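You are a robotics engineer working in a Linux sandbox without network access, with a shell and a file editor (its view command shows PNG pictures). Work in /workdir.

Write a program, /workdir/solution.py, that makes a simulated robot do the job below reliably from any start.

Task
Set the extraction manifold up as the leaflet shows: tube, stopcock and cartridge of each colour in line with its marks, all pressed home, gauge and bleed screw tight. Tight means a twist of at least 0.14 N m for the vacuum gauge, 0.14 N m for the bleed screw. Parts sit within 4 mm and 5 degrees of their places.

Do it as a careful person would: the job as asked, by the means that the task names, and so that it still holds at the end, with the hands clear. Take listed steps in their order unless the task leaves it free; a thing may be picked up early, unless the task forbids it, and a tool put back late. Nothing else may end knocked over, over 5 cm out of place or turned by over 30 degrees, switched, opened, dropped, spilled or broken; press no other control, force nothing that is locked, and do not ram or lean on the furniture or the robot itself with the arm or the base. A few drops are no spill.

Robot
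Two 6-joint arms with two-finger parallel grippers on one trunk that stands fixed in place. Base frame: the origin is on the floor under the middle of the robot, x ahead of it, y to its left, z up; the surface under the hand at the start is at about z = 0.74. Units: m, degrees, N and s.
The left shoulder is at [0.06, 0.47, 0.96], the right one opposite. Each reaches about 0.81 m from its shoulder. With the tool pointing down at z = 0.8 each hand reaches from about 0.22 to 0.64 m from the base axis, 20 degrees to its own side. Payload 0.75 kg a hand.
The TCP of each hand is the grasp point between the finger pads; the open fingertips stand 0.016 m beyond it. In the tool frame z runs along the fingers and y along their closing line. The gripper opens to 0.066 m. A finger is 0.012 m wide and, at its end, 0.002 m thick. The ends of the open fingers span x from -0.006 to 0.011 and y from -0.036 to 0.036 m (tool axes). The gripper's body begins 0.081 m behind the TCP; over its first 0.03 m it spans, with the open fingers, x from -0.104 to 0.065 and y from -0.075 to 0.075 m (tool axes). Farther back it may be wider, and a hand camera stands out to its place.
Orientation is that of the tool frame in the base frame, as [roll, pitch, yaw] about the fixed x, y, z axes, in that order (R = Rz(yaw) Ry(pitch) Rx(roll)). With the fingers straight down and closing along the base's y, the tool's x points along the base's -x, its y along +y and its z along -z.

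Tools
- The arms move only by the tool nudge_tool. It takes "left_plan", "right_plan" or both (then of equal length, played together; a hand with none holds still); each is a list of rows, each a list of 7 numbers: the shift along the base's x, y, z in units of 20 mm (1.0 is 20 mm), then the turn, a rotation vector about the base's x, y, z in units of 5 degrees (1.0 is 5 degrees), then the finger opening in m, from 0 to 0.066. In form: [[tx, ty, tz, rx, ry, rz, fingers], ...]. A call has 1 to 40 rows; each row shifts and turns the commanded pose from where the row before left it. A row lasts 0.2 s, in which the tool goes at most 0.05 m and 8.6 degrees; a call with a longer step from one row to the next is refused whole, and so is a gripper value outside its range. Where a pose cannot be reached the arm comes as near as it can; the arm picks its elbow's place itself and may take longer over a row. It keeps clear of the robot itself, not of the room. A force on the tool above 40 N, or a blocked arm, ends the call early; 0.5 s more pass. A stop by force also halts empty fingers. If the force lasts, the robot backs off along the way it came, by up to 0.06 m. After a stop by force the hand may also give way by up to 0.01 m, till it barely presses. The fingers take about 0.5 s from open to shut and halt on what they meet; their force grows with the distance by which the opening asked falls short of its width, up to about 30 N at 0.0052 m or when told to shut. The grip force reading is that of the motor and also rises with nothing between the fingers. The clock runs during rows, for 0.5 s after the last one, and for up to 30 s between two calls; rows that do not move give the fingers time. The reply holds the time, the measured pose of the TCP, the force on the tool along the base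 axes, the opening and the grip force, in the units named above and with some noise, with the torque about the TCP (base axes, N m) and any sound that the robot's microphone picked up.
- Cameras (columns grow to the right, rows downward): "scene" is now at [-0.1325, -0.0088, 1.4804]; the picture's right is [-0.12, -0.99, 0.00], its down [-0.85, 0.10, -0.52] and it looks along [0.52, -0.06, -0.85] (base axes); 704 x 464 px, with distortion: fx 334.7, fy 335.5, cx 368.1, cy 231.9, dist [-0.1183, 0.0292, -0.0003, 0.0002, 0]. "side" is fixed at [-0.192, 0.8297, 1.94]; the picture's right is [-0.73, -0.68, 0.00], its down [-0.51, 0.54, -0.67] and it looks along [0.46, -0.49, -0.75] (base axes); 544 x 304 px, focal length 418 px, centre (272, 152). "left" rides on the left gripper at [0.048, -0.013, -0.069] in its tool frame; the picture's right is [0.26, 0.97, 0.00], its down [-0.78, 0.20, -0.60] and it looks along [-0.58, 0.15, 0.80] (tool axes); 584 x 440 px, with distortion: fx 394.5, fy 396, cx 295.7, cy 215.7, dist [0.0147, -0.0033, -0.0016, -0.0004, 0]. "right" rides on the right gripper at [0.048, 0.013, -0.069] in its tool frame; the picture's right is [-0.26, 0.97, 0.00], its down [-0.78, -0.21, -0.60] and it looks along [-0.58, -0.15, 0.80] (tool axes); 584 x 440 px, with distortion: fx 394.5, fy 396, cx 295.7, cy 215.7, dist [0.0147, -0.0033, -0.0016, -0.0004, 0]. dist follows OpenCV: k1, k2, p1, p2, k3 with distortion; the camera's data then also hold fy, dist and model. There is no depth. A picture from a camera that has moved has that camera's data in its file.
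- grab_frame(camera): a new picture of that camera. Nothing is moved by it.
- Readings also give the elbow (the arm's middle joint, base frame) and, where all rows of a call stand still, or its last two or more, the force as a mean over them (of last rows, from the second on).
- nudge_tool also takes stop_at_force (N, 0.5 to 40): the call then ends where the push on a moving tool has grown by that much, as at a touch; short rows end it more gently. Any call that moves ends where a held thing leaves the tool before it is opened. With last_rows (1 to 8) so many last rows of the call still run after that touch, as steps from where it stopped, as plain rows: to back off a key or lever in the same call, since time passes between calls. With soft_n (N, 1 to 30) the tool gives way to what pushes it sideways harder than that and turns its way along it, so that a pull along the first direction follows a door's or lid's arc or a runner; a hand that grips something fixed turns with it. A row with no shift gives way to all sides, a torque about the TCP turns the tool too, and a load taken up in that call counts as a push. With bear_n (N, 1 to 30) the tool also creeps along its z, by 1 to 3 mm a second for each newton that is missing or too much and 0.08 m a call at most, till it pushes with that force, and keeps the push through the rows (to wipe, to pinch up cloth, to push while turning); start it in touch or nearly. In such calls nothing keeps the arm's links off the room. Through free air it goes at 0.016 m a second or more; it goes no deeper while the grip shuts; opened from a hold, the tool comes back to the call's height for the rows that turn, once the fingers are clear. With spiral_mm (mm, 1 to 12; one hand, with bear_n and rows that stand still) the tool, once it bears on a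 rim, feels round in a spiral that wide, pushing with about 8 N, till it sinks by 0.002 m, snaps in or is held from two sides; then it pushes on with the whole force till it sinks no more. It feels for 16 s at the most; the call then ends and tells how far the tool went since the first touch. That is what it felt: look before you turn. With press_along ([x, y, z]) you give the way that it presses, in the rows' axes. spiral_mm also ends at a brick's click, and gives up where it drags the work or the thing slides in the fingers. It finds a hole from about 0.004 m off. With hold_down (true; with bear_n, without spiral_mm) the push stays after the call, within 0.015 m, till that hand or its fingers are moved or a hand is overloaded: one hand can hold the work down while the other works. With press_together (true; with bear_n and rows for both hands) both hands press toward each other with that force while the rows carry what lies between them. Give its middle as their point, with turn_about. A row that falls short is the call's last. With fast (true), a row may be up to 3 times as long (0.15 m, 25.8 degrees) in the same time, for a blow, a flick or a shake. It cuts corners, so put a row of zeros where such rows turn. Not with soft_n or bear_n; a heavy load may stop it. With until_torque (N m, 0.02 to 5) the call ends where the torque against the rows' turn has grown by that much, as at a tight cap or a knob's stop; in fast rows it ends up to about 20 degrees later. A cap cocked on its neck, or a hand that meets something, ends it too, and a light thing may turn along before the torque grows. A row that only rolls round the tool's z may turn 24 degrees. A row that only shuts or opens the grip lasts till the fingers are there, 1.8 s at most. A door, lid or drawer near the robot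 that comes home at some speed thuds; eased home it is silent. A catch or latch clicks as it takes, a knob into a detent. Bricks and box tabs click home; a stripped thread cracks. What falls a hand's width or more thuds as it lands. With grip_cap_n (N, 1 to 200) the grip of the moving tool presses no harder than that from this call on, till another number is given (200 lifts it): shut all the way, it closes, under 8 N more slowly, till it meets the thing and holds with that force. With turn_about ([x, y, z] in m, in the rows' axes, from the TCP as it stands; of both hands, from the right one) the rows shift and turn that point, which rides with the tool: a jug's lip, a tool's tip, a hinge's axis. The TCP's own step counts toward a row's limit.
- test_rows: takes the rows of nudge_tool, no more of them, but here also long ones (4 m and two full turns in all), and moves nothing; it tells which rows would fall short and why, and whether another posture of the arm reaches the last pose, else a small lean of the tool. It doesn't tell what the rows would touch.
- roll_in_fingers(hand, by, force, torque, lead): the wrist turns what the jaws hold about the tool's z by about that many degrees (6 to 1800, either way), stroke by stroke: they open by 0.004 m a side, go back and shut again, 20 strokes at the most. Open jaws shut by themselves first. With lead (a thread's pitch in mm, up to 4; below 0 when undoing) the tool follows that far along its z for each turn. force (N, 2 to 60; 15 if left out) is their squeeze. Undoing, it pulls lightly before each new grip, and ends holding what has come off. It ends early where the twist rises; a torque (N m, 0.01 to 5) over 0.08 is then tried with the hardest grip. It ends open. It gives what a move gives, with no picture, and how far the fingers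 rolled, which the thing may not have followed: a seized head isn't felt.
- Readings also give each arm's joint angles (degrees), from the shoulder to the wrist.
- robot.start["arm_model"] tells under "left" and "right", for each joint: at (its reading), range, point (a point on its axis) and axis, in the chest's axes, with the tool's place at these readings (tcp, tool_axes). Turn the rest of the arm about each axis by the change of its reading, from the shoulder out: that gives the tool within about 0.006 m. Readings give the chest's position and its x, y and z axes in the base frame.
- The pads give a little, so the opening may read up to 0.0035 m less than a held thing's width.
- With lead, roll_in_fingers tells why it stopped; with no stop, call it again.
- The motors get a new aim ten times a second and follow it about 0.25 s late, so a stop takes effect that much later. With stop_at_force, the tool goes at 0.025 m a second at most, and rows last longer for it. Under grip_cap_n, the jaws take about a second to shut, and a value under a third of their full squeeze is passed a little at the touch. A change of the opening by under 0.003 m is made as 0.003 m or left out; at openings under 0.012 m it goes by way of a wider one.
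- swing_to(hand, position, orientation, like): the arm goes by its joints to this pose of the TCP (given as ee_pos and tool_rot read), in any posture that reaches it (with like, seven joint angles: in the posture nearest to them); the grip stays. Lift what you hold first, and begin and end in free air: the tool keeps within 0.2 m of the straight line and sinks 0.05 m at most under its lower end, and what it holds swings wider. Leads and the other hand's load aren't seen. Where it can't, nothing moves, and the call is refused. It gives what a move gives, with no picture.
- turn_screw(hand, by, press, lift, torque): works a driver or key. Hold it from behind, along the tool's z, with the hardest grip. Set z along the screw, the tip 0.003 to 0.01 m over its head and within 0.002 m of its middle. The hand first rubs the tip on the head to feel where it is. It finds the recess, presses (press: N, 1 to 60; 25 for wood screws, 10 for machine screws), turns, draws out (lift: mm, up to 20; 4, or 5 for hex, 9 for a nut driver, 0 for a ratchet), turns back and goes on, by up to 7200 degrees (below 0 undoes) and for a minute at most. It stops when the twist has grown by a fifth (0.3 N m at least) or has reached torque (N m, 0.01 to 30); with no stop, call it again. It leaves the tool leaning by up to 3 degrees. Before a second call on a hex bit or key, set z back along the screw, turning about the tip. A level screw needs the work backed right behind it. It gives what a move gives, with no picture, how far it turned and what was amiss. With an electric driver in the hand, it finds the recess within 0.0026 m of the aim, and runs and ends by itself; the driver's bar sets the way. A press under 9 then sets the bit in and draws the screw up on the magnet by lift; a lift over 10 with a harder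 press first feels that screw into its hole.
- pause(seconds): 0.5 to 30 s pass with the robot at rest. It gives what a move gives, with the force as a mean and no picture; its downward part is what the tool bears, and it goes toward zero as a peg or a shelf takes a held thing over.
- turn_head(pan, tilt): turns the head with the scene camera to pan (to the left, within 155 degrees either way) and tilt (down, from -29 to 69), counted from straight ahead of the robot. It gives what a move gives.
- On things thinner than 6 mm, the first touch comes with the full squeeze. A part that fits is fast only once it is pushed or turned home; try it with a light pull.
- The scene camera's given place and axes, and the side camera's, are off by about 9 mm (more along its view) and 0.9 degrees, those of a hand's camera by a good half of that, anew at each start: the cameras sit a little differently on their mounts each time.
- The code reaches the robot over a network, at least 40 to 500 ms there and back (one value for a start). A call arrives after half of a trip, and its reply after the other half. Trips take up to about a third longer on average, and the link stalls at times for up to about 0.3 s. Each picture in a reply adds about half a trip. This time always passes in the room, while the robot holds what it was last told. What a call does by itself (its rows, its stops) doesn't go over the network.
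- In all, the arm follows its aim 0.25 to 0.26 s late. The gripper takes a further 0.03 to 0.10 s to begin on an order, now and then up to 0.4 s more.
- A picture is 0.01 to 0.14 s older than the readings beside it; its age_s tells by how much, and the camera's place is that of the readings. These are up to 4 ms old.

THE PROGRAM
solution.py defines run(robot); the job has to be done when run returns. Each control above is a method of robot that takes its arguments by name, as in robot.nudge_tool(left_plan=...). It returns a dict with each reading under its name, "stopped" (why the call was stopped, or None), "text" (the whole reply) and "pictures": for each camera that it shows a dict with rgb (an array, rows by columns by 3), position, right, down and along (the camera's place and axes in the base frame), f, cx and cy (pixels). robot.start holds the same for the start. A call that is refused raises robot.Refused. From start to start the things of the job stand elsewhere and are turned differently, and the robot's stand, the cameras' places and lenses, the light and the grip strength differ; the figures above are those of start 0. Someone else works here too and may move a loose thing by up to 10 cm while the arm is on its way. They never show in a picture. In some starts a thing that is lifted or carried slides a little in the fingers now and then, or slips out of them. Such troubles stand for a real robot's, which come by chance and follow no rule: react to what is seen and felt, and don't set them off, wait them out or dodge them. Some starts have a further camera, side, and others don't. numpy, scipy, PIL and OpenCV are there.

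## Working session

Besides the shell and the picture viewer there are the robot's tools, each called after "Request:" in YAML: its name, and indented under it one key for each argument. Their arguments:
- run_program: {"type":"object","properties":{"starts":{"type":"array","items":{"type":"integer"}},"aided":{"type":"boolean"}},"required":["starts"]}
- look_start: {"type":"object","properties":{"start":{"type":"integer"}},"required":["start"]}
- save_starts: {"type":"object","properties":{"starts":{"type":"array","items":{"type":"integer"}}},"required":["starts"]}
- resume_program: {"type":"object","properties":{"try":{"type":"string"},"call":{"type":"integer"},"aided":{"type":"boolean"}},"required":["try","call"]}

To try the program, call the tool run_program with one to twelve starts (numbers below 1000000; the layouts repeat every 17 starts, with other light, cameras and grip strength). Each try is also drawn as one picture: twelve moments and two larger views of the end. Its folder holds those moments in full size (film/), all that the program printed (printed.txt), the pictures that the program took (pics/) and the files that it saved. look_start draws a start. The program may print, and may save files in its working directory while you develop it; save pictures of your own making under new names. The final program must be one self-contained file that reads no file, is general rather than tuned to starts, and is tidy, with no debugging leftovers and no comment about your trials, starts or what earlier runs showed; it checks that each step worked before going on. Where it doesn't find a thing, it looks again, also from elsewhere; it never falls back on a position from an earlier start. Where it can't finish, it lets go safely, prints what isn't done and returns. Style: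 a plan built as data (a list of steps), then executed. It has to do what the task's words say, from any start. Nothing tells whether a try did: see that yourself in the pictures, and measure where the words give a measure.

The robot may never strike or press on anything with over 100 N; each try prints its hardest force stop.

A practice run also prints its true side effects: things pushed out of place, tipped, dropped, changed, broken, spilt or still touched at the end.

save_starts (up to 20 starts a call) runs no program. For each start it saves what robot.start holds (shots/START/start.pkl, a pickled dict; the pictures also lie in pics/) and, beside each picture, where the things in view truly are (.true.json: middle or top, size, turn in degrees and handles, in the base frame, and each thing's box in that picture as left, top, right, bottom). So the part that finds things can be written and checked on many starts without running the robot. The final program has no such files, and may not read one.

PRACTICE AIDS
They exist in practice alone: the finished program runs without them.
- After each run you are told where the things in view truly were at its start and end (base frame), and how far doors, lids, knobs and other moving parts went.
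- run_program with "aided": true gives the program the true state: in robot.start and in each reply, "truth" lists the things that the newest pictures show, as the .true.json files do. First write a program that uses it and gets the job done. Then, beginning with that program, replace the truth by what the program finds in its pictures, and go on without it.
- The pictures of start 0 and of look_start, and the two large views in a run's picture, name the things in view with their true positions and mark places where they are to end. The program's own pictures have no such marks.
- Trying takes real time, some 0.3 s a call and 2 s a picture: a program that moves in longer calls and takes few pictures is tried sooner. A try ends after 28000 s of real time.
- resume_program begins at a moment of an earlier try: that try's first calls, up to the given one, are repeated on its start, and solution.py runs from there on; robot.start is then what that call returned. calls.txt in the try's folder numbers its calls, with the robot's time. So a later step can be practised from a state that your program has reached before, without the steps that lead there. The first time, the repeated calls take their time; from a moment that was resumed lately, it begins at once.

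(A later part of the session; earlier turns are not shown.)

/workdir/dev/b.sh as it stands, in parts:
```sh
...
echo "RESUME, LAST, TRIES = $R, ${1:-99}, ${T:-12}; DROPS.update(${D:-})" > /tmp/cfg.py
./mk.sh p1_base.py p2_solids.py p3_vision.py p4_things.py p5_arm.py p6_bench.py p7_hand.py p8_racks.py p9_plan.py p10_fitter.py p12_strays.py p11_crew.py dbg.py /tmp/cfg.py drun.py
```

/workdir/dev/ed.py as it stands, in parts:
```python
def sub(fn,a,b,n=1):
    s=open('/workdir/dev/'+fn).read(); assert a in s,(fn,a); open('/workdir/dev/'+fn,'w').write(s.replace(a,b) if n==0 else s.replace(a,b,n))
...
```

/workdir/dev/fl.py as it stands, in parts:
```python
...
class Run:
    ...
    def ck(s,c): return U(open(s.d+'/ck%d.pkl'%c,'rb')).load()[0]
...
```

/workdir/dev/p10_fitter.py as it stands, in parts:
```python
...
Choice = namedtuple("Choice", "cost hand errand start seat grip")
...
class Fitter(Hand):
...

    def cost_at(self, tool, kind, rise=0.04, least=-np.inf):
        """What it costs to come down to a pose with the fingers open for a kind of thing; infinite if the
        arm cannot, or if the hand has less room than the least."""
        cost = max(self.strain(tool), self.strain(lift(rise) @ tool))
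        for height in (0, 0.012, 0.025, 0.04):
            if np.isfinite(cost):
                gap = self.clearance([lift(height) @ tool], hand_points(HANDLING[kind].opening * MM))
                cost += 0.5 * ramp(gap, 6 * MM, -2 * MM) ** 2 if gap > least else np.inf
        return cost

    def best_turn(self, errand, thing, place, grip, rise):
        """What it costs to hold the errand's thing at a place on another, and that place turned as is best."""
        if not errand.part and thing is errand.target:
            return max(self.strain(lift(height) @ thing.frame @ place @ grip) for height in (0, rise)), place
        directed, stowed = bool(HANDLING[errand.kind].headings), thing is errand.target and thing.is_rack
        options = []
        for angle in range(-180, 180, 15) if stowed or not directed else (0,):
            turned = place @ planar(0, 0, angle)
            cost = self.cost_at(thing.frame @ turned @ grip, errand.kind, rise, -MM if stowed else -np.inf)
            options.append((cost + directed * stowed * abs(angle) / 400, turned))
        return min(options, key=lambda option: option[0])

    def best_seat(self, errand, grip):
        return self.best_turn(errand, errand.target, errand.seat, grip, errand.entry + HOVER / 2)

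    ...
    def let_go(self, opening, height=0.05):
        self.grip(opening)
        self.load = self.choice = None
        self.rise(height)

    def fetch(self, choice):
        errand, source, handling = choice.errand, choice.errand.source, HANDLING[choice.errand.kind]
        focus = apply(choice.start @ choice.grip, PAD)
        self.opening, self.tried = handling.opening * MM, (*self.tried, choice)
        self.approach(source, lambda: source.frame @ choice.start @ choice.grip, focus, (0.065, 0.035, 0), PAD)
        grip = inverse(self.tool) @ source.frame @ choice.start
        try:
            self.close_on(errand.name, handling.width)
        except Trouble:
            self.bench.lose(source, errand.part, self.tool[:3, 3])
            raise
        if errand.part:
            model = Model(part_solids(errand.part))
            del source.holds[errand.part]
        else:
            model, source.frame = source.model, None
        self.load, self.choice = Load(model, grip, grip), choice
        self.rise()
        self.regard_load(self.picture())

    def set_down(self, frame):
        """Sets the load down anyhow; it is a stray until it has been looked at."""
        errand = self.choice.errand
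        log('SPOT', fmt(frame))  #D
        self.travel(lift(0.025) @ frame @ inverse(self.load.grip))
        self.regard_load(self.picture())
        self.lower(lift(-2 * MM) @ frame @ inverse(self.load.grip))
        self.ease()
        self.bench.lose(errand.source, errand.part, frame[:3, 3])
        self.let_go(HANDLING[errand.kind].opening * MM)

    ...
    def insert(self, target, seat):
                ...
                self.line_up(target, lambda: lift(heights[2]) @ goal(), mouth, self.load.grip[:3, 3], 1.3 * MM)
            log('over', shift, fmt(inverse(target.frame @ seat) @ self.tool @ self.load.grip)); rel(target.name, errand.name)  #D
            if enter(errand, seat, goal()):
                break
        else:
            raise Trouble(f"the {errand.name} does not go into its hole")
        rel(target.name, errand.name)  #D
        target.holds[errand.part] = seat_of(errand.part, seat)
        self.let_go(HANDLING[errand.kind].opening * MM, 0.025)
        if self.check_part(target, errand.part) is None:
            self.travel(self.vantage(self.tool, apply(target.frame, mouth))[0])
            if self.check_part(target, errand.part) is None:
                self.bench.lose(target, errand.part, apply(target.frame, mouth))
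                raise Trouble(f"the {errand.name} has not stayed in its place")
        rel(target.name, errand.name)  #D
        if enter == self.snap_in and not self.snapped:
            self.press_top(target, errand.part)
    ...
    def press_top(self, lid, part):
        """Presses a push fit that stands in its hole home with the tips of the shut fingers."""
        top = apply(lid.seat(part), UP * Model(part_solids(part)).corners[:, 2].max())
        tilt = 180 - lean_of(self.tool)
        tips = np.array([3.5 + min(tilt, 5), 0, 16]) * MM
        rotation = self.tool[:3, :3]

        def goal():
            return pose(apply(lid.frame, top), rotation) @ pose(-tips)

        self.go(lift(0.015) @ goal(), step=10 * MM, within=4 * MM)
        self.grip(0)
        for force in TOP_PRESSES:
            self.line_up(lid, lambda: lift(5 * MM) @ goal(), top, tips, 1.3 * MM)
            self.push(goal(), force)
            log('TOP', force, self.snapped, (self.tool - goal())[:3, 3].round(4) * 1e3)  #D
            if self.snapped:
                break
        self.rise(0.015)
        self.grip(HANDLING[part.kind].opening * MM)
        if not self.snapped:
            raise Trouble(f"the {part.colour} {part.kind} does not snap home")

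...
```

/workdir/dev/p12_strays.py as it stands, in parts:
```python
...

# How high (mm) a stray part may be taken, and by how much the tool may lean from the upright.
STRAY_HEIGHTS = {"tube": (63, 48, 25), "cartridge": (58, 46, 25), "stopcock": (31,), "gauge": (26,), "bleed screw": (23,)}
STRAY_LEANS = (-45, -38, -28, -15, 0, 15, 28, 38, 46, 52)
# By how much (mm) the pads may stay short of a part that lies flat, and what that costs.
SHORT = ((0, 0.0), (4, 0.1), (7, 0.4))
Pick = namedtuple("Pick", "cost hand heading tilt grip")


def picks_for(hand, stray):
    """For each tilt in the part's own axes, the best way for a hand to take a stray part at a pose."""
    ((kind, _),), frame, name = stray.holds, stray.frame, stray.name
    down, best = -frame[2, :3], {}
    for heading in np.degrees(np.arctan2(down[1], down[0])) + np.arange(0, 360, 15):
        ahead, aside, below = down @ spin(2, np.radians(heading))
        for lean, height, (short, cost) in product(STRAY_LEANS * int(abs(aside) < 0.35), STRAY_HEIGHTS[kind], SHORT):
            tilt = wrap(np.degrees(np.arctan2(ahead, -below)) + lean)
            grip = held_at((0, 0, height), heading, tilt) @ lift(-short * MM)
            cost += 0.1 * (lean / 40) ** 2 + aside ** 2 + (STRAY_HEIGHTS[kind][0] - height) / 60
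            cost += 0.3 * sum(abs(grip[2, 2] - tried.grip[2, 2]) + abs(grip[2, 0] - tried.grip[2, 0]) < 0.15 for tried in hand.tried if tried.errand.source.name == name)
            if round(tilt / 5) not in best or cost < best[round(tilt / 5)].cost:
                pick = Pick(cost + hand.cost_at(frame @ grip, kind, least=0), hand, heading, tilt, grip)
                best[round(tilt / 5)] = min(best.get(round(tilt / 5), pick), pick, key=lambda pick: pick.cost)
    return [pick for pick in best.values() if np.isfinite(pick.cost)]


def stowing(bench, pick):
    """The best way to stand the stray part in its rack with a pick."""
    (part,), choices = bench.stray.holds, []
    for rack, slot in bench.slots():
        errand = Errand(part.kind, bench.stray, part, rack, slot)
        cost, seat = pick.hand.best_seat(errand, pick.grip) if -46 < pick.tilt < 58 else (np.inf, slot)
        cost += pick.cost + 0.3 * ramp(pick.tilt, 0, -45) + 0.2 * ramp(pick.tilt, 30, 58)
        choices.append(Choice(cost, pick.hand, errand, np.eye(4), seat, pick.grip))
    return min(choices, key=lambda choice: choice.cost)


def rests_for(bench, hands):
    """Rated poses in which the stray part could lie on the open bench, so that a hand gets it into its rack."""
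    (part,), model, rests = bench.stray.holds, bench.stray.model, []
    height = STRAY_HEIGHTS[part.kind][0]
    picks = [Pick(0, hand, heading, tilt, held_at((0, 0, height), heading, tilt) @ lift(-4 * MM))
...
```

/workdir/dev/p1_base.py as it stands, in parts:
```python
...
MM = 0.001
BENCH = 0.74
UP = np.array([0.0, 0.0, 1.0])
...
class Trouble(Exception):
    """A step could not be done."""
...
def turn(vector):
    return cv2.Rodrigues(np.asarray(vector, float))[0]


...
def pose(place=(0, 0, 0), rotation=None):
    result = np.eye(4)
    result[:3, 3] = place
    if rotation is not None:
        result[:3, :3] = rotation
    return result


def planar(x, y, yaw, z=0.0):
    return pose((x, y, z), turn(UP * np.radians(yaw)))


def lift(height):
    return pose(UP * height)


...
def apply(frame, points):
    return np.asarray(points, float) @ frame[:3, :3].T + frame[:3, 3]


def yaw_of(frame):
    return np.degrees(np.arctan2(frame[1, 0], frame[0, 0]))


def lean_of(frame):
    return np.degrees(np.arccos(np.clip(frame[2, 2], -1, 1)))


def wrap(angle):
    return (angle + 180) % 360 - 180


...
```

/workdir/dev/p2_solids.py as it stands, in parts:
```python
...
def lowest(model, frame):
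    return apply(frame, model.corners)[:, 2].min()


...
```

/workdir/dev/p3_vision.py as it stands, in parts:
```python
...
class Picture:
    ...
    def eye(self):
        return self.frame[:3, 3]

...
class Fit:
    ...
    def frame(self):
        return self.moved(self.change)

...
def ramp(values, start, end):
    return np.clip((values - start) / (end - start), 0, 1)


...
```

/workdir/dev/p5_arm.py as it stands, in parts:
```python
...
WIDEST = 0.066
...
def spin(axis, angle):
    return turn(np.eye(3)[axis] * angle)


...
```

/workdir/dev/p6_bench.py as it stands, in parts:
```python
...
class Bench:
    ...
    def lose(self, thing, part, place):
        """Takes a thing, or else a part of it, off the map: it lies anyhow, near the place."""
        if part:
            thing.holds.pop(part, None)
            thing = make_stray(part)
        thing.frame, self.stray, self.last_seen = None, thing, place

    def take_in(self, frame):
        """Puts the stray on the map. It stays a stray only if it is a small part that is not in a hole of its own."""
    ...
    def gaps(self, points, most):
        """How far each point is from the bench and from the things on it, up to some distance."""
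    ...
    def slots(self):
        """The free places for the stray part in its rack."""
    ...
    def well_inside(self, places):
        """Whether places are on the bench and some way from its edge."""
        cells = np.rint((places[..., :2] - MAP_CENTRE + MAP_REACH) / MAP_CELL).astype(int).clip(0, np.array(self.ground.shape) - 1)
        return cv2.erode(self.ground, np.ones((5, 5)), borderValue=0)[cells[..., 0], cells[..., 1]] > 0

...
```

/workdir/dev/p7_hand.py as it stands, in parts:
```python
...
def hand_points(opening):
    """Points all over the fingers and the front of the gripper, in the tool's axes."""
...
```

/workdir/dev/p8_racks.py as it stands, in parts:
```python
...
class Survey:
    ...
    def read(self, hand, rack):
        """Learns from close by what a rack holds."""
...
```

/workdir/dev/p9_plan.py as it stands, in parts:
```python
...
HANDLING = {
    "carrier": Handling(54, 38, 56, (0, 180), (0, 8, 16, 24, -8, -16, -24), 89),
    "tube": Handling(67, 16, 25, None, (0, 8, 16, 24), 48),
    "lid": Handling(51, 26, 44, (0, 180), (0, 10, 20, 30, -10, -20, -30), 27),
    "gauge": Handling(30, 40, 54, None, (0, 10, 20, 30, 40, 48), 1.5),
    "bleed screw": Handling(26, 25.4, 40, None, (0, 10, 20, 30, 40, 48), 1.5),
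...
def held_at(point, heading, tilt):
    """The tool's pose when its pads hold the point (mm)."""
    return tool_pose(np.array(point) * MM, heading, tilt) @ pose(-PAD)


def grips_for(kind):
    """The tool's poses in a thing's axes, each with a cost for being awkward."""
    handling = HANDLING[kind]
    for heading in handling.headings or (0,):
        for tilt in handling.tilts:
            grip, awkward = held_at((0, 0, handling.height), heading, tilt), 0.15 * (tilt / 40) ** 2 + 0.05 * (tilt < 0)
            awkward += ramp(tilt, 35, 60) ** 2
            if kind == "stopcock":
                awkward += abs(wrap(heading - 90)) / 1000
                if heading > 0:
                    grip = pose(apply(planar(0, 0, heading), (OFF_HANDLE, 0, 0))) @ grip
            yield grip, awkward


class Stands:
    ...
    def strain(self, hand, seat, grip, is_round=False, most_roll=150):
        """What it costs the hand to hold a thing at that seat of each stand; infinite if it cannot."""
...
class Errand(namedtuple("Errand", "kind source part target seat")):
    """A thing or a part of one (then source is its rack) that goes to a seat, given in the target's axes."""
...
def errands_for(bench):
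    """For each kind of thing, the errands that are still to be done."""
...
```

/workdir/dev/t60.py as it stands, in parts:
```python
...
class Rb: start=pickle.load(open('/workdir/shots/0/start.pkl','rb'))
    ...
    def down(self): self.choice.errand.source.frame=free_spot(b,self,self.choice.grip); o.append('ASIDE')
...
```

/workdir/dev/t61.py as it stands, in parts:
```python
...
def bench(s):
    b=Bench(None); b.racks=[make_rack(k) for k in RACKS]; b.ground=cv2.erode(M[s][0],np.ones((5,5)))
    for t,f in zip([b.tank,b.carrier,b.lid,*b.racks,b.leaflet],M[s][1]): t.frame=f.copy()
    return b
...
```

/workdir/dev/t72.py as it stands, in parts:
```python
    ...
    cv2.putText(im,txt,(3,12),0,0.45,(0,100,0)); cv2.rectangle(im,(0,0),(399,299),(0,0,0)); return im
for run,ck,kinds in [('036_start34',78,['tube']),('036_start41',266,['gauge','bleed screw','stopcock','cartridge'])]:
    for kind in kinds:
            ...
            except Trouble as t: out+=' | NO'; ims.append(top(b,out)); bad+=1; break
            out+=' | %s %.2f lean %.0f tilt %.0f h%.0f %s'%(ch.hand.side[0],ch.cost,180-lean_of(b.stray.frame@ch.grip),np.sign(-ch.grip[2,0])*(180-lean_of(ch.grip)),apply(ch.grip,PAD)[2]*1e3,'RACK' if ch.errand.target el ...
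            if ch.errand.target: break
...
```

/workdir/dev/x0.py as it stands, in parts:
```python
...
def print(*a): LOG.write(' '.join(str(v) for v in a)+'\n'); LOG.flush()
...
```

View /tmp/a.png

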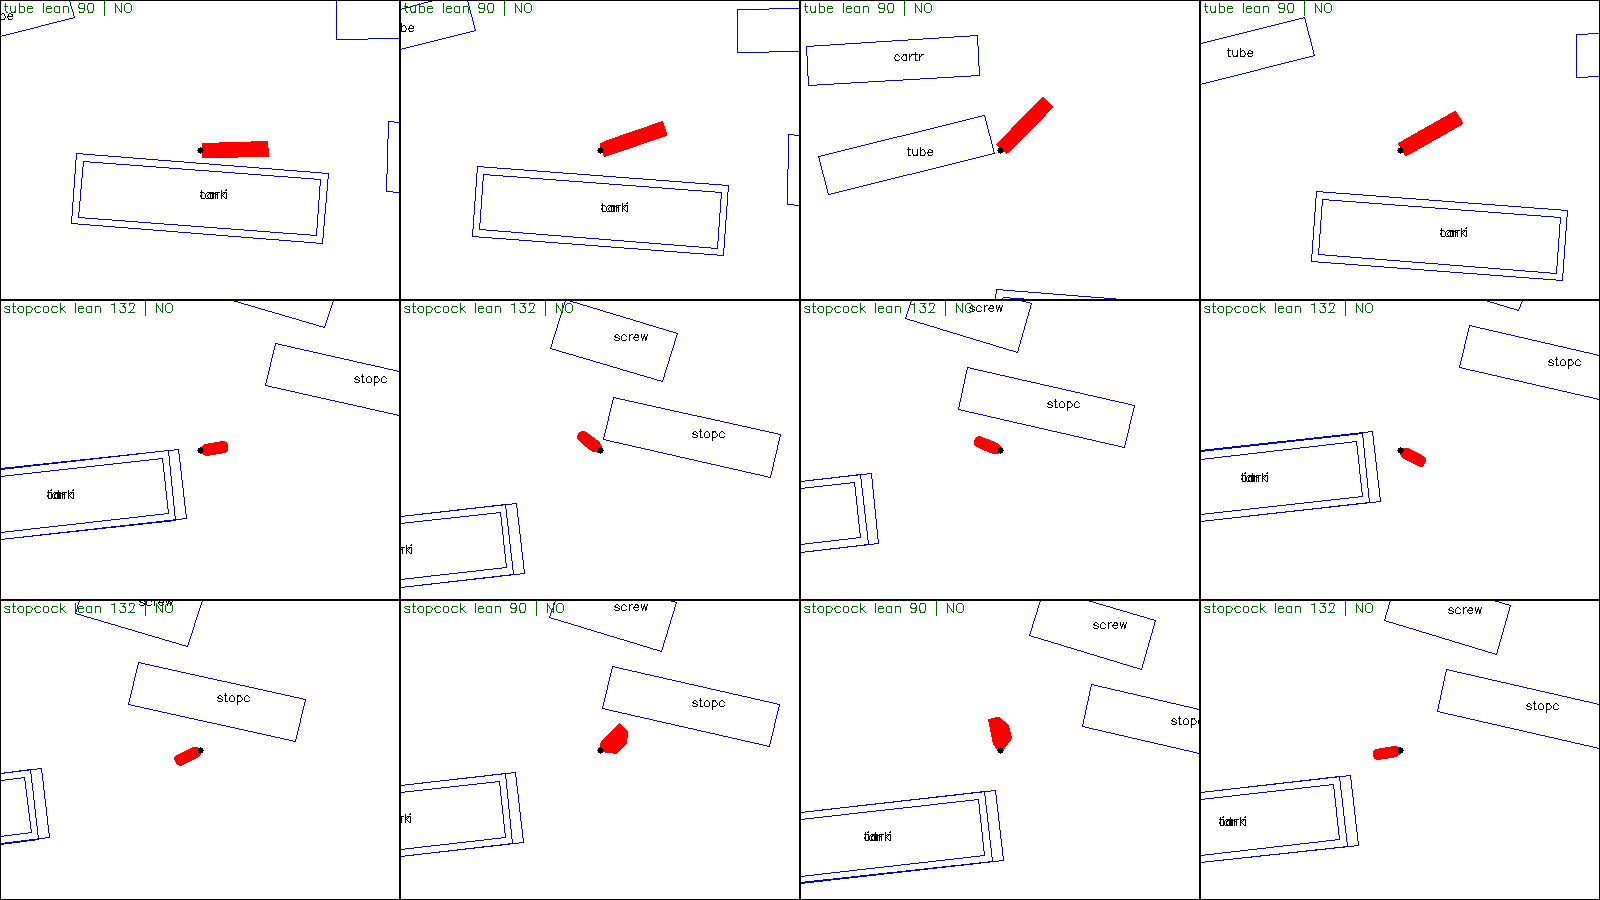

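```bash
cd /workdir/dev; cat > t74.py <<'E'
from fl import *
c=Run('036_start41').ck(266); b=c.bench; b.stray=None
for t in b.things: t._models={}
e=errands_for(b)['stopcock'][0]; b.lose(e.source,e.part,np.zeros(3)); m=b.stray.model
for lean in (132,90):
  for yaw in (0,90,180,270):
    f=planar(0.36,-0.33,yaw,0)@pose(rotation=spin(1,np.radians(lean)))@planar(0,0,90 if lean==132 else 0); f=lift(BENCH-lowest(m,f))@f; b.take_in(f)
    picks=[p for h in c.hands for p in picks_for(h,b.stray)]
    print(lean,yaw,len(picks),[(round(p.tilt),round(p.cost,1),round(stowing(b,p).cost,1)) for p in picks][:8], len(rests_for(b,c.hands)))
for t in b.things: print(t.name,t.frame[:2,3],yaw_of(t.frame))
E
python t74.py; cat p2_solids.py | sed -n 60,168p
```

```text
132 0 22 [(94, np.float64(0.7), np.float64(inf)), (104, np.float64(0.4), np.float64(inf)), (117, np.float64(0.3), np.float64(inf)), (132, np.float64(0.2), np.float64(inf)), (147, np.float64(0.5), np.float64(inf)), (160, np.float64(0.9), np.float64(inf)), (170, np.float64(0.9), np.float64(inf)), (-177, np.float64(0.4), np.float64(inf))] 0
132 90 22 [(94, np.float64(1.0), np.float64(inf)), (132, np.float64(0.3), np.float64(inf)), (147, np.float64(0.5), np.float64(inf)), (160, np.float64(0.7), np.float64(inf)), (170, np.float64(0.9), np.float64(inf)), (178, np.float64(0.9), np.float64(inf)), (-177, np.float64(0.4), np.float64(inf)), (118, np.float64(0.7), np.float64(inf))] 0
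132 180 20 [(87, np.float64(0.5), np.float64(inf)), (94, np.float64(0.5), np.float64(inf)), (104, np.float64(0.5), np.float64(inf)), (117, np.float64(0.6), np.float64(inf)), (132, np.float64(0.5), np.float64(inf)), (147, np.float64(0.6), np.float64(inf)), (160, np.float64(0.8), np.float64(inf)), (88, np.float64(0.8), np.float64(inf))] 0
132 270 27 [(87, np.float64(0.4), np.float64(inf)), (94, np.float64(0.4), np.float64(inf)), (104, np.float64(0.4), np.float64(inf)), (117, np.float64(0.4), np.float64(inf)), (132, np.float64(0.4), np.float64(inf)), (147, np.float64(0.5), np.float64(inf)), (160, np.float64(0.8), np.float64(inf)), (170, np.float64(0.9), np.float64(inf))] 0
90 0 6 [(52, np.float64(0.8), np.float64(1.1)), (90, np.float64(0.6), np.float64(inf)), (118, np.float64(1.0), np.float64(inf)), (-90, np.float64(0.9), np.float64(inf)), (-75, np.float64(0.8), np.float64(inf)), (-62, np.float64(1.0), np.float64(inf))] 0
90 90 5 [(90, np.float64(0.7), np.float64(inf)), (118, np.float64(0.9), np.float64(inf)), (-90, np.float64(0.8), np.float64(inf)), (-75, np.float64(0.8), np.float64(inf)), (-62, np.float64(0.9), np.float64(inf))] 0
90 180 7 [(45, np.float64(0.8), np.float64(1.2)), (52, np.float64(0.8), np.float64(1.2)), (90, np.float64(0.8), np.float64(inf)), (118, np.float64(1.0), np.float64(inf)), (-90, np.float64(0.6), np.float64(inf)), (-75, np.float64(0.9), np.float64(inf)), (-62, np.float64(1.0), np.float64(inf))] 0
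90 270 7 [(45, np.float64(0.7), np.float64(1.1)), (52, np.float64(0.8), np.float64(1.1)), (90, np.float64(0.7), np.float64(inf)), (118, np.float64(0.9), np.float64(inf)), (-90, np.float64(0.7), np.float64(inf)), (-75, np.float64(0.7), np.float64(inf)), (-62, np.float64(0.9), np.float64(inf))] 0
tank [ 0.37  -0.013] -83.74324892425415
carrier [ 0.37  -0.013] -83.74324892425415
lid [ 0.37  -0.013] -83.74324892425415
tube rack [0.497 0.237] -87.38203826640327
cartridge rack [0.62  0.263] -65.33426020389749
stopcock rack [ 0.499 -0.354] -102.77911712988859
screw rack [ 0.606 -0.268] -106.77394077441947
leaflet [ 0.854 -0.114] -90.0
green stopcock [ 0.36 -0.33] -90.00000000000001
        self.corners = np.array([(x + radius * np.cos(a), y + radius * np.sin(a), z * MM)
                                 for a in np.arange(8) * np.pi / 4 for z in (bottom, top)])

    def edges(self):
        x, y, radius, bottom, top = self.shape
        count = 24 if radius > 5.3 * MM else 12
        angles = np.arange(count) * 2 * np.pi / count
        outward = np.column_stack([np.cos(angles), np.sin(angles), 0 * angles])
        heights = (top,) if self.flat else (bottom, top)
        return (np.vstack([(x, y, z) + radius * outward for z in heights]),
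                np.vstack([np.cross(UP, outward)] * len(heights)))

    def outline(self, eye):
        """Points on the two lines that bound the cylinder as seen from the eye."""
        x, y, radius, bottom, top = self.shape
        count = int((top - bottom) / (1.5 * MM) - 0.33)
        toward = np.arctan2(eye[1] - y, eye[0] - x)
        spread = np.arccos(min(1.0, radius / (np.hypot(eye[0] - x, eye[1] - y) + 1e-9)))
        return np.array([(x + radius * np.cos(a), y + radius * np.sin(a), z)
                         for a in (toward - spread, toward + spread)
                         for z in np.linspace(bottom, top, max(count, 0) + 2)[1:-1]]).reshape(-1, 3)


def box(xs, ys, zs, look, trust=1.0):
    """A box between the given limits in mm; a single number stands for a width about zero."""
    xs, ys, zs = [(-v / 2, v / 2) if np.isscalar(v) else v for v in (xs, ys, zs)]
    return Hull([(x, y, z) for x in xs for y in ys for z in zs], look, trust)


class Model:
    """Solids that are fixed to one another."""

    def __init__(self, solids):
        self.solids = solids
        self.rounds = [s for s in solids if isinstance(s, Cylinder)]
        hulls = [s for s in solids if isinstance(s, Hull)]
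        self.shapes = np.array([s.shape for s in self.rounds]).reshape(-1, 5)
        most = max([len(s.planes) for s in hulls], default=1)
        self.planes = np.array([np.resize(s.planes, (most, 4)) for s in hulls]).reshape(-1, most, 4)
        self.looks = np.array([LOOKS[s.look] for s in self.rounds + hulls])
        self.corners = np.vstack([s.corners for s in solids])
        self.fixed_edges = [(*s.edges(), s) for s in solids if s.trust]

    def edges(self, eye):
        """Points, tangents, trust and glassiness of all edges that may show from the eye."""
        found = list(self.fixed_edges)
        for solid in self.rounds:
            if solid.trust:
                points = solid.outline(eye)
                found.append((points, np.tile(UP, (len(points), 1)), solid))
        counts = [len(f[0]) for f in found]
        return (np.vstack([f[0] + f[2].through * unit(eye - f[0]) for f in found]), np.vstack([f[1] for f in found]),
                np.repeat([f[2].trust for f in found], counts),
                np.repeat([f[2].look.startswith("glass") for f in found], counts))

    def gap(self, points):
        """How far each point is from the nearest solid, at least."""
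        sideways = np.linalg.norm(points[:, None, :2] - self.shapes[:, :2], axis=2) - self.shapes[:, 2]
        rounds = np.maximum(sideways, np.maximum(self.shapes[:, 3] - points[:, 2:], points[:, 2:] - self.shapes[:, 4]))
        hulls = (self.planes[..., :3] @ points.T + self.planes[..., 3:]).max(1).T
        return np.hstack([rounds, hulls]).min(1)

    def hits(self, eye, rays):
        """Distance to each solid along each ray (infinite for a miss), and whether it is hit from above."""
        with np.errstate(divide="ignore", invalid="ignore"):
            offset = eye[:2] - self.shapes[:, :2]
            flat = (rays[:, :2] ** 2).sum(1)[:, None] + 1e-12
            half = rays[:, :2] @ offset.T
            root = np.sqrt(half ** 2 - flat * ((offset ** 2).sum(1) - self.shapes[:, 2] ** 2))
            low, high = [(self.shapes[:, k] - eye[2]) / rays[:, 2:] for k in (3, 4)]
            side, cap = (-half - root) / flat, np.minimum(low, high)
            enter, leave = np.maximum(side, cap), np.minimum((-half + root) / flat, np.maximum(low, high))
            round_hits = np.where((enter < leave) & (enter > 0), enter, np.inf) - [s.through for s in self.rounds]
            round_tops = (cap > side) & (rays[:, 2:] < 0)
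            slope = (rays @ self.planes[..., :3].reshape(-1, 3).T).reshape(len(rays), *self.planes.shape[:2])
            reach = -(self.planes[..., :3] @ eye + self.planes[..., 3]) / slope
            entries = np.where(slope < 0, reach, -np.inf)
            enter, leave = entries.max(2), np.where(slope > 0, reach, np.inf).min(2)
            hull_hits = np.where((enter < leave) & (enter > 0), enter, np.inf)
            hull_tops = self.planes[np.arange(len(self.planes)), entries.argmax(2), 2] > 0.8
        return np.hstack([round_hits, hull_hits]), np.hstack([round_tops, hull_tops])


def lowest(model, frame):
    return apply(frame, model.corners)[:, 2].min()


def trace(scene, eye, rays, reach=None):
    """The colour that each ray meets in a scene of (model, pose) pairs, and how much light gets
    as far as reach."""
    distances, tops, looks = [], [], []
    for model, frame in scene:
        distance, top = model.hits(apply(inverse(frame), eye), rays @ frame[:3, :3])
        met = np.isfinite(distance).any(0)
        distances.append(distance[:, met])
        tops.append(top[:, met])
        looks.append(model.looks[met])
    distances, tops, looks = np.hstack(distances), np.hstack(tops), np.vstack(looks)
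    order = np.argsort(distances, 1)[:, :9]
    distances, tops = np.take_along_axis(distances, order, 1), np.take_along_axis(tops, order, 1)
    opacity = looks[order, 3] * np.isfinite(distances)
    colours = looks[order, :3] * np.where((tops | (opacity < 1))[..., None], 1.0, SIDE_LIGHT)
    through = np.cumprod(np.column_stack([np.ones(len(rays)), 1 - opacity]), 1)
    colour = (colours * (opacity * through[:, :-1])[..., None]).sum(1) + through[:, -1:]
    if reach is None:
        return colour
    return colour, np.prod(1 - opacity * (distances < reach[:, None] - 0.4 * MM), 1)
```

```bash
cd /workdir/dev; cat ed.py; cat > /tmp/e.py <<'E'
from ed import *
sub('p10_fitter.py','''    def cost_at(self, tool, kind, rise=0.04, least=-np.inf):
        """What it costs to come down to a pose with the fingers open for a kind of thing; infinite if the
        arm cannot, or if the hand has less room than the least."""''','''    def cost_at(self, tool, opening, rise=0.04, least=-np.inf):
        """What it costs to come down to a pose with the fingers open; infinite if the arm cannot, or if
        the hand has less room than the least."""''')
sub('p10_fitter.py','hand_points(HANDLING[kind].opening * MM))\n                cost','hand_points(opening))\n                cost')
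sub('p10_fitter.py','turned @ grip, errand.kind, rise,','turned @ grip, opening_for(errand.kind), rise,')
sub('p10_fitter.py','self.opening, self.tried = handling.opening * MM, (*self.tried, choice)','self.opening, self.tried = opening_for(errand.kind, choice.start), (*self.tried, choice)')
sub('p10_fitter.py','self.let_go(HANDLING[errand.kind].opening * MM)','self.let_go(opening_for(errand.kind))')
sub('p10_fitter.py','self.let_go(HANDLING[errand.kind].opening * MM, 0.025)','self.let_go(opening_for(errand.kind), 0.025)')
sub('p10_fitter.py','self.grip(HANDLING[part.kind].opening * MM)','self.grip(opening_for(part.kind))')
sub('p9_plan.py','''def grips_for(kind):''','''def opening_for(kind, start=np.eye(4)):
    """How far the fingers open for a thing; wider if they are to swivel it into a start pose as they shut."""
    return round(HANDLING[kind].opening + 0.3 * lean_of(start)) * MM


def grips_for(kind):''')
s=open('p12_strays.py').read()
a=s.index('# How high (mm) a stray part')
s=s[:a]+'''# How high (mm) a stray part may be taken, and by how much the tool may lean from the upright.
STRAY_HEIGHTS = {"tube": (63, 48, 25), "cartridge": (58, 46, 25), "stopcock": (31,), "gauge": (26,), "bleed screw": (23,)}
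STRAY_LEANS = (-45, -38, -28, -15, 0, 15, 28, 38, 46, 52)
# By how much (mm) the pads may stay short of a part that lies flat, and what that costs.
SHORT = ((0, 0.0), (4, 0.1), (7, 0.4))
# A way to take a stray part: the tool's heading, tilt and pose in the part's axes once the shutting fingers
# have swivelled the part into the start pose.
Pick = namedtuple("Pick", "cost hand heading tilt grip start")


def picks_for(hand, stray, swivels):
    """For each tilt, the best way for a hand to take the stray part."""
    ((kind, _),), down, best = stray.holds, -stray.frame[2, :3], {}
    tried = [choice.grip[2] for choice in hand.tried if choice.errand.source.name == stray.name]
    for heading in np.degrees(np.arctan2(down[1], down[0])) + np.arange(0, 360, 15):
        ahead, aside, below = down @ spin(2, np.radians(heading))
        for lean, height, (short, cost), swivel in product(STRAY_LEANS * int(abs(aside) < 0.52), STRAY_HEIGHTS[kind], SHORT, swivels):
            tilt = wrap(np.degrees(np.arctan2(ahead, -below)) + lean)
            grip = held_at((0, 0, height), heading, tilt) @ lift(-short * MM)
            cost += 0.1 * (lean / 40) ** 2 + 3 * aside ** 2 + (STRAY_HEIGHTS[kind][0] - height) / 60 + abs(swivel) / 50
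            cost += 0.3 * sum(np.abs(grip[2] - other).sum() < 0.15 for other in tried)
            if cost < getattr(best.get(round(tilt / 5)), "cost", np.inf):
                start = pose(UP * height * MM, turn(down * np.radians(swivel))) @ lift(-height * MM)
                cost += hand.cost_at(stray.frame @ start @ grip, opening_for(kind, start), least=0)
                if cost < getattr(best.get(round(tilt / 5)), "cost", np.inf):
                    best[round(tilt / 5)] = Pick(cost, hand, heading, tilt, grip, start)
    return list(best.values())


def stowing(bench, pick):
    """The best way to stand the stray part in its rack with a pick."""
    (part,), choices = bench.stray.holds, []
    for rack, slot in bench.slots():
        errand = Errand(part.kind, bench.stray, part, rack, slot)
        cost, seat = pick.hand.best_seat(errand, pick.grip) if -46 < pick.tilt < 58 else (np.inf, slot)
        cost += pick.cost + 0.3 * ramp(pick.tilt, 0, -45) + 0.2 * ramp(pick.tilt, 30, 58)
        choices.append(Choice(cost, pick.hand, errand, pick.start, seat, pick.grip))
    return min(choices, key=lambda choice: choice.cost)


def rests_for(bench, hands):
    """Rated poses in which the stray part could lie on the open bench, so that a hand gets it into its rack."""
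    (part,), model, rests = bench.stray.holds, bench.stray.model, []
    height = STRAY_HEIGHTS[part.kind][0]
    picks = [Pick(0, hand, heading, tilt, held_at((0, 0, height), heading, tilt) @ lift(-4 * MM), np.eye(4))
             for hand in hands for heading, tilt in ((0, 46), (180, -42))]
    onward = [choice for choice in (stowing(bench, pick) for pick in picks) if np.isfinite(choice.cost)]
    for place in product(np.arange(0.26, 0.6, 0.05), np.arange(-0.6, 0.61, 0.06), [BENCH + 0.01]):
        ring = apply(pose(place), list(product((-0.05, 0, 0.05), (-0.05, 0, 0.05), [0.015])))
        if bench.well_inside(ring).all() and bench.gaps(ring, 0.02).min() > 0.015:
            for yaw in range(0, 360, 30):
                rest = planar(*place[:2], yaw, BENCH + 0.02) @ pose(rotation=spin(1, np.pi / 2)) @ lift(-height * MM / 2)
                rests.append((min([choice.cost + choice.hand.cost_at(rest @ choice.grip, opening_for(part.kind), least=0)
                                   for choice in onward], default=np.inf), rest))
    return sorted((rest for rest in rests if np.isfinite(rest[0])), key=lambda rest: rest[0])


def rescue(bench, hands):
    """The best next move of the stray part: into its rack, or else to where it lies better."""
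    stray, (part,), choices, rests = bench.stray, bench.stray.holds, [], None
    for swivels, good in (((0,), 2.4), ((-20, 20, -40, 40), np.inf)):
        picks = [pick for hand in hands for pick in picks_for(hand, stray, swivels)]
        choices += [stowing(bench, pick) for pick in picks]
        for pick in picks * int(min([choice.cost for choice in choices], default=0) > 1.6):
            rests = rests_for(bench, hands) if rests is None else rests
            roll = planar(0, 0, 180 * (pick.tilt < 0) - pick.heading)
            laid = ((cost, lift(BENCH - lowest(stray.model, rest @ roll)) @ rest @ roll) for cost, rest in rests)
            for cost, rest in islice((rest for rest in laid if np.isfinite(pick.hand.strain(rest[1] @ pick.grip))), 12):
                cost += 0.7 + pick.cost + pick.hand.cost_at(rest @ pick.grip, opening_for(part.kind), least=-3 * MM)
                choices.append(Choice(cost, pick.hand, Errand(part.kind, stray, part, None, rest), pick.start, rest, pick.grip))
        if any(choice.cost < good for choice in choices):
            return min(choices, key=lambda choice: choice.cost)
    raise Trouble(f"no hand gets at the {stray.name}")
'''
open('p12_strays.py','w').write(s)
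E
PYTHONPATH=. python /tmp/e.py; sed -i 's/b.stray.frame@ch.grip/b.stray.frame@ch.start@ch.grip/; s/ h%.0f %s/ h%.0f sw%.0f %s/; s/\[2\]\*1e3,.RACK/[2]*1e3,lean_of(ch.start),'"'"'RACK/' t72.py; time python t72.py 1 8 -v
```

```text
def sub(fn,a,b,n=1):
    s=open('/workdir/dev/'+fn).read(); assert a in s,(fn,a); open('/workdir/dev/'+fn,'w').write(s.replace(a,b) if n==0 else s.replace(a,b,n))
def cut(fn,a,b,new):
    s=open('/workdir/dev/'+fn).read(); i=s.index(a); j=s.index(b,i) if b else len(s); open('/workdir/dev/'+fn,'w').write(s[:i]+new+s[j:])
tube lean 90 | NO t4
tube lean 90 | l 1.80 lean 15 tilt 90 h63 sw0 rest [0.378 0.48 ] | l 0.63 lean 45 tilt 45 h66 sw0 RACK t2
tube lean 90 | l 2.51 lean 15 tilt 90 h25 sw0 rest [0.378 0.48 ] | l 0.65 lean 45 tilt 45 h66 sw0 RACK t4
tube lean 90 | l 1.36 lean 0 tilt 90 h63 sw0 rest [0.378 0.48 ] | l 0.62 lean 45 tilt 45 h66 sw0 RACK t2
tube lean 90 | NO t3
tube lean 90 | NO t2
tube lean 90 | l 1.61 lean 15 tilt 105 h62 sw0 rest [0.383 0.344] | l 0.62 lean 45 tilt 45 h66 sw0 RACK t2
tube lean 90 | NO t3
gauge lean 50 | r 0.22 lean 15 tilt 35 h26 sw0 RACK t1
gauge lean 50 | r 0.65 lean 0 tilt 50 h29 sw0 RACK t0
gauge lean 180 | r 1.47 lean 28 tilt 152 h22 sw0 rest [ 0.453 -0.551] | r 0.39 lean 38 tilt 52 h26 sw0 RACK t1
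gauge lean 90 | r 1.01 lean 0 tilt -90 h26 sw0 rest [ 0.471 -0.546] | r 0.35 lean 45 tilt 45 h26 sw0 RACK t1
gauge lean 50 | r 1.06 lean 38 tilt 88 h26 sw0 rest [ 0.399 -0.593] | r 0.34 lean 45 tilt 45 h26 sw0 RACK t1
gauge lean 90 | r 0.94 lean 0 tilt 90 h26 sw0 rest [ 0.399 -0.593] | r 0.34 lean 45 tilt 45 h26 sw0 RACK t1
gauge lean 180 | r 1.49 lean 28 tilt 152 h22 sw0 rest [ 0.453 -0.551] | r 0.39 lean 38 tilt 52 h26 sw0 RACK t1
gauge lean 180 | r 1.46 lean 28 tilt 152 h22 sw0 rest [ 0.453 -0.551] | r 0.39 lean 38 tilt 52 h26 sw0 RACK t1
bleed screw lean 180 | r 1.82 lean 38 tilt 142 h17 sw0 rest [ 0.41  -0.589] | r 0.47 lean 45 tilt 45 h23 sw0 RACK t1
bleed screw lean 70 | r 1.52 lean 20 tilt 54 h27 sw0 RACK t0
bleed screw lean 180 | r 2.00 lean 45 tilt 135 h18 sw0 rest [ 0.45  -0.606] | r 0.45 lean 45 tilt 45 h23 sw0 RACK t1
bleed screw lean 70 | r 0.44 lean 28 tilt 42 h23 sw0 RACK t0
bleed screw lean 70 | r 1.15 lean 31 tilt -41 h26 sw0 RACK t0
bleed screw lean 70 | r 0.64 lean 28 tilt -42 h23 sw0 RACK t0
bleed screw lean 180 | r 1.84 lean 45 tilt 135 h18 sw0 rest [ 0.45  -0.606] | r 0.45 lean 45 tilt 45 h23 sw0 RACK t1
bleed screw lean 70 | r 1.43 lean 20 tilt 84 h23 sw0 rest [ 0.4   -0.594] | r 0.46 lean 45 tilt 45 h23 sw0 RACK t1
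stopcock lean 132 | r 1.45 lean 38 tilt 94 h31 sw0 rest [ 0.397 -0.592] | r 0.61 lean 45 tilt 45 h31 sw0 RACK t1
stopcock lean 132 | r 1.45 lean 15 tilt 117 h29 sw0 rest [ 0.447 -0.608] | r 0.61 lean 45 tilt 45 h31 sw0 RACK t1
stopcock lean 132 | r 1.40 lean 38 tilt 94 h31 sw0 rest [ 0.397 -0.592] | r 0.51 lean 45 tilt 45 h31 sw0 RACK t2
stopcock lean 132 | r 1.37 lean 0 tilt -132 h28 sw0 rest [ 0.473 -0.548] | r 0.51 lean 45 tilt 45 h31 sw0 RACK t1
stopcock lean 132 | r 1.31 lean 0 tilt -132 h28 sw0 rest [ 0.473 -0.548] | r 0.51 lean 45 tilt 45 h31 sw0 RACK t2
stopcock lean 90 | r 1.74 lean 0 tilt 90 h31 sw0 rest [ 0.397 -0.592] | r 1.00 lean 45 tilt 45 h36 sw0 RACK t1
stopcock lean 90 | r 1.70 lean 0 tilt 90 h31 sw0 rest [ 0.397 -0.592] | r 1.00 lean 45 tilt 45 h36 sw0 RACK t1
stopcock lean 132 | r 1.46 lean 0 tilt 132 h28 sw0 rest [ 0.447 -0.608] | r 0.52 lean 45 tilt 45 h31 sw0 RACK t1
cartridge lean 88 | l 1.41 lean 38 tilt -126 h56 sw0 rest [0.489 0.6  ] | l 0.48 lean 45 tilt 45 h61 sw0 RACK t1
cartridge lean 88 | l 2.56 lean 15 tilt -73 h59 sw40 rest [0.489 0.6  ] | l 0.49 lean 45 tilt 45 h61 sw0 RACK t4
cartridge lean 88 | l 1.74 lean 15 tilt 88 h58 sw0 rest [0.381 0.48 ] | l 0.50 lean 45 tilt 45 h61 sw0 RACK t2
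cartridge lean 180 | l 1.64 lean 46 tilt -134 h46 sw0 rest [0.385 0.585] | l 0.49 lean 45 tilt 45 h61 sw0 RACK t2
cartridge lean 88 | l 1.50 lean 28 tilt 60 h60 sw0 rest [0.381 0.48 ] | l 0.49 lean 45 tilt 45 h61 sw0 RACK t2
cartridge lean 180 | l 2.02 lean 46 tilt -134 h25 sw0 rest [0.485 0.554] | l 0.50 lean 45 tilt 45 h61 sw0 RACK t3
cartridge lean 88 | l 1.33 lean 0 tilt -88 h46 sw0 rest [0.489 0.6  ] | l 0.49 lean 45 tilt 45 h61 sw0 RACK t2
cartridge lean 180 | l 1.99 lean 46 tilt -134 h25 sw0 rest [0.485 0.554] | l 0.51 lean 45 tilt 45 h61 sw0 RACK t2
4 of 40
real	1m7.166s
user	1m6.548s
sys	0m0.240s
```

```bash
cd /workdir/dev; cat > /tmp/e.py <<'E'
from ed import *
sub('p9_plan.py','return round(HANDLING[kind].opening + 0.3 * lean_of(start)) * MM','return min(round(HANDLING[kind].opening + 0.011 * lean_of(start) ** 2) * MM, WIDEST)')
sub('p12_strays.py','((-20, 20, -40, 40), np.inf)','((-20, 20, -40, 40, -58, 58), np.inf)')
sub('t72.py',"[('036_start34',78,['tube']),('036_start41',266,['gauge','bleed screw','stopcock','cartridge'])]","[('036_start34',78,['tube']),('036_start41',89,['tube']),('036_start34',252,['stopcock','cartridge']),('036_start41',266,['stopcock','cartridge'])]")
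E
PYTHONPATH=. python /tmp/e.py; time python t72.py 1 12 -v | grep -E 'NO|sw[1-9]| of '
```

```text
tube lean 90 | NO t5
tube lean 90 | NO t4
tube lean 90 | NO t2
tube lean 90 | l 4.20 lean 28 tilt -118 h22 sw58 rest [0.487 0.556] | l 0.61 lean 45 tilt 45 h66 sw0 RACK t4
stopcock lean 132 | NO t3
stopcock lean 90 | r 2.94 lean 28 tilt -118 h28 sw58 rest [ 0.473 -0.548] | r 1.01 lean 45 tilt 45 h36 sw0 RACK t2
cartridge lean 88 | NO t3
cartridge lean 88 | NO t2
cartridge lean 88 | NO t2
stopcock lean 90 | r 2.39 lean 38 tilt -128 h27 sw20 rest [ 0.473 -0.548] | r 1.03 lean 45 tilt 45 h36 sw0 RACK t2
stopcock lean 90 | NO t2
stopcock lean 132 | NO t2
cartridge lean 88 | NO t4
cartridge lean 88 | NO t4
11 of 72
real	2m14.396s
user	2m14.327s
sys	0m0.225s
```

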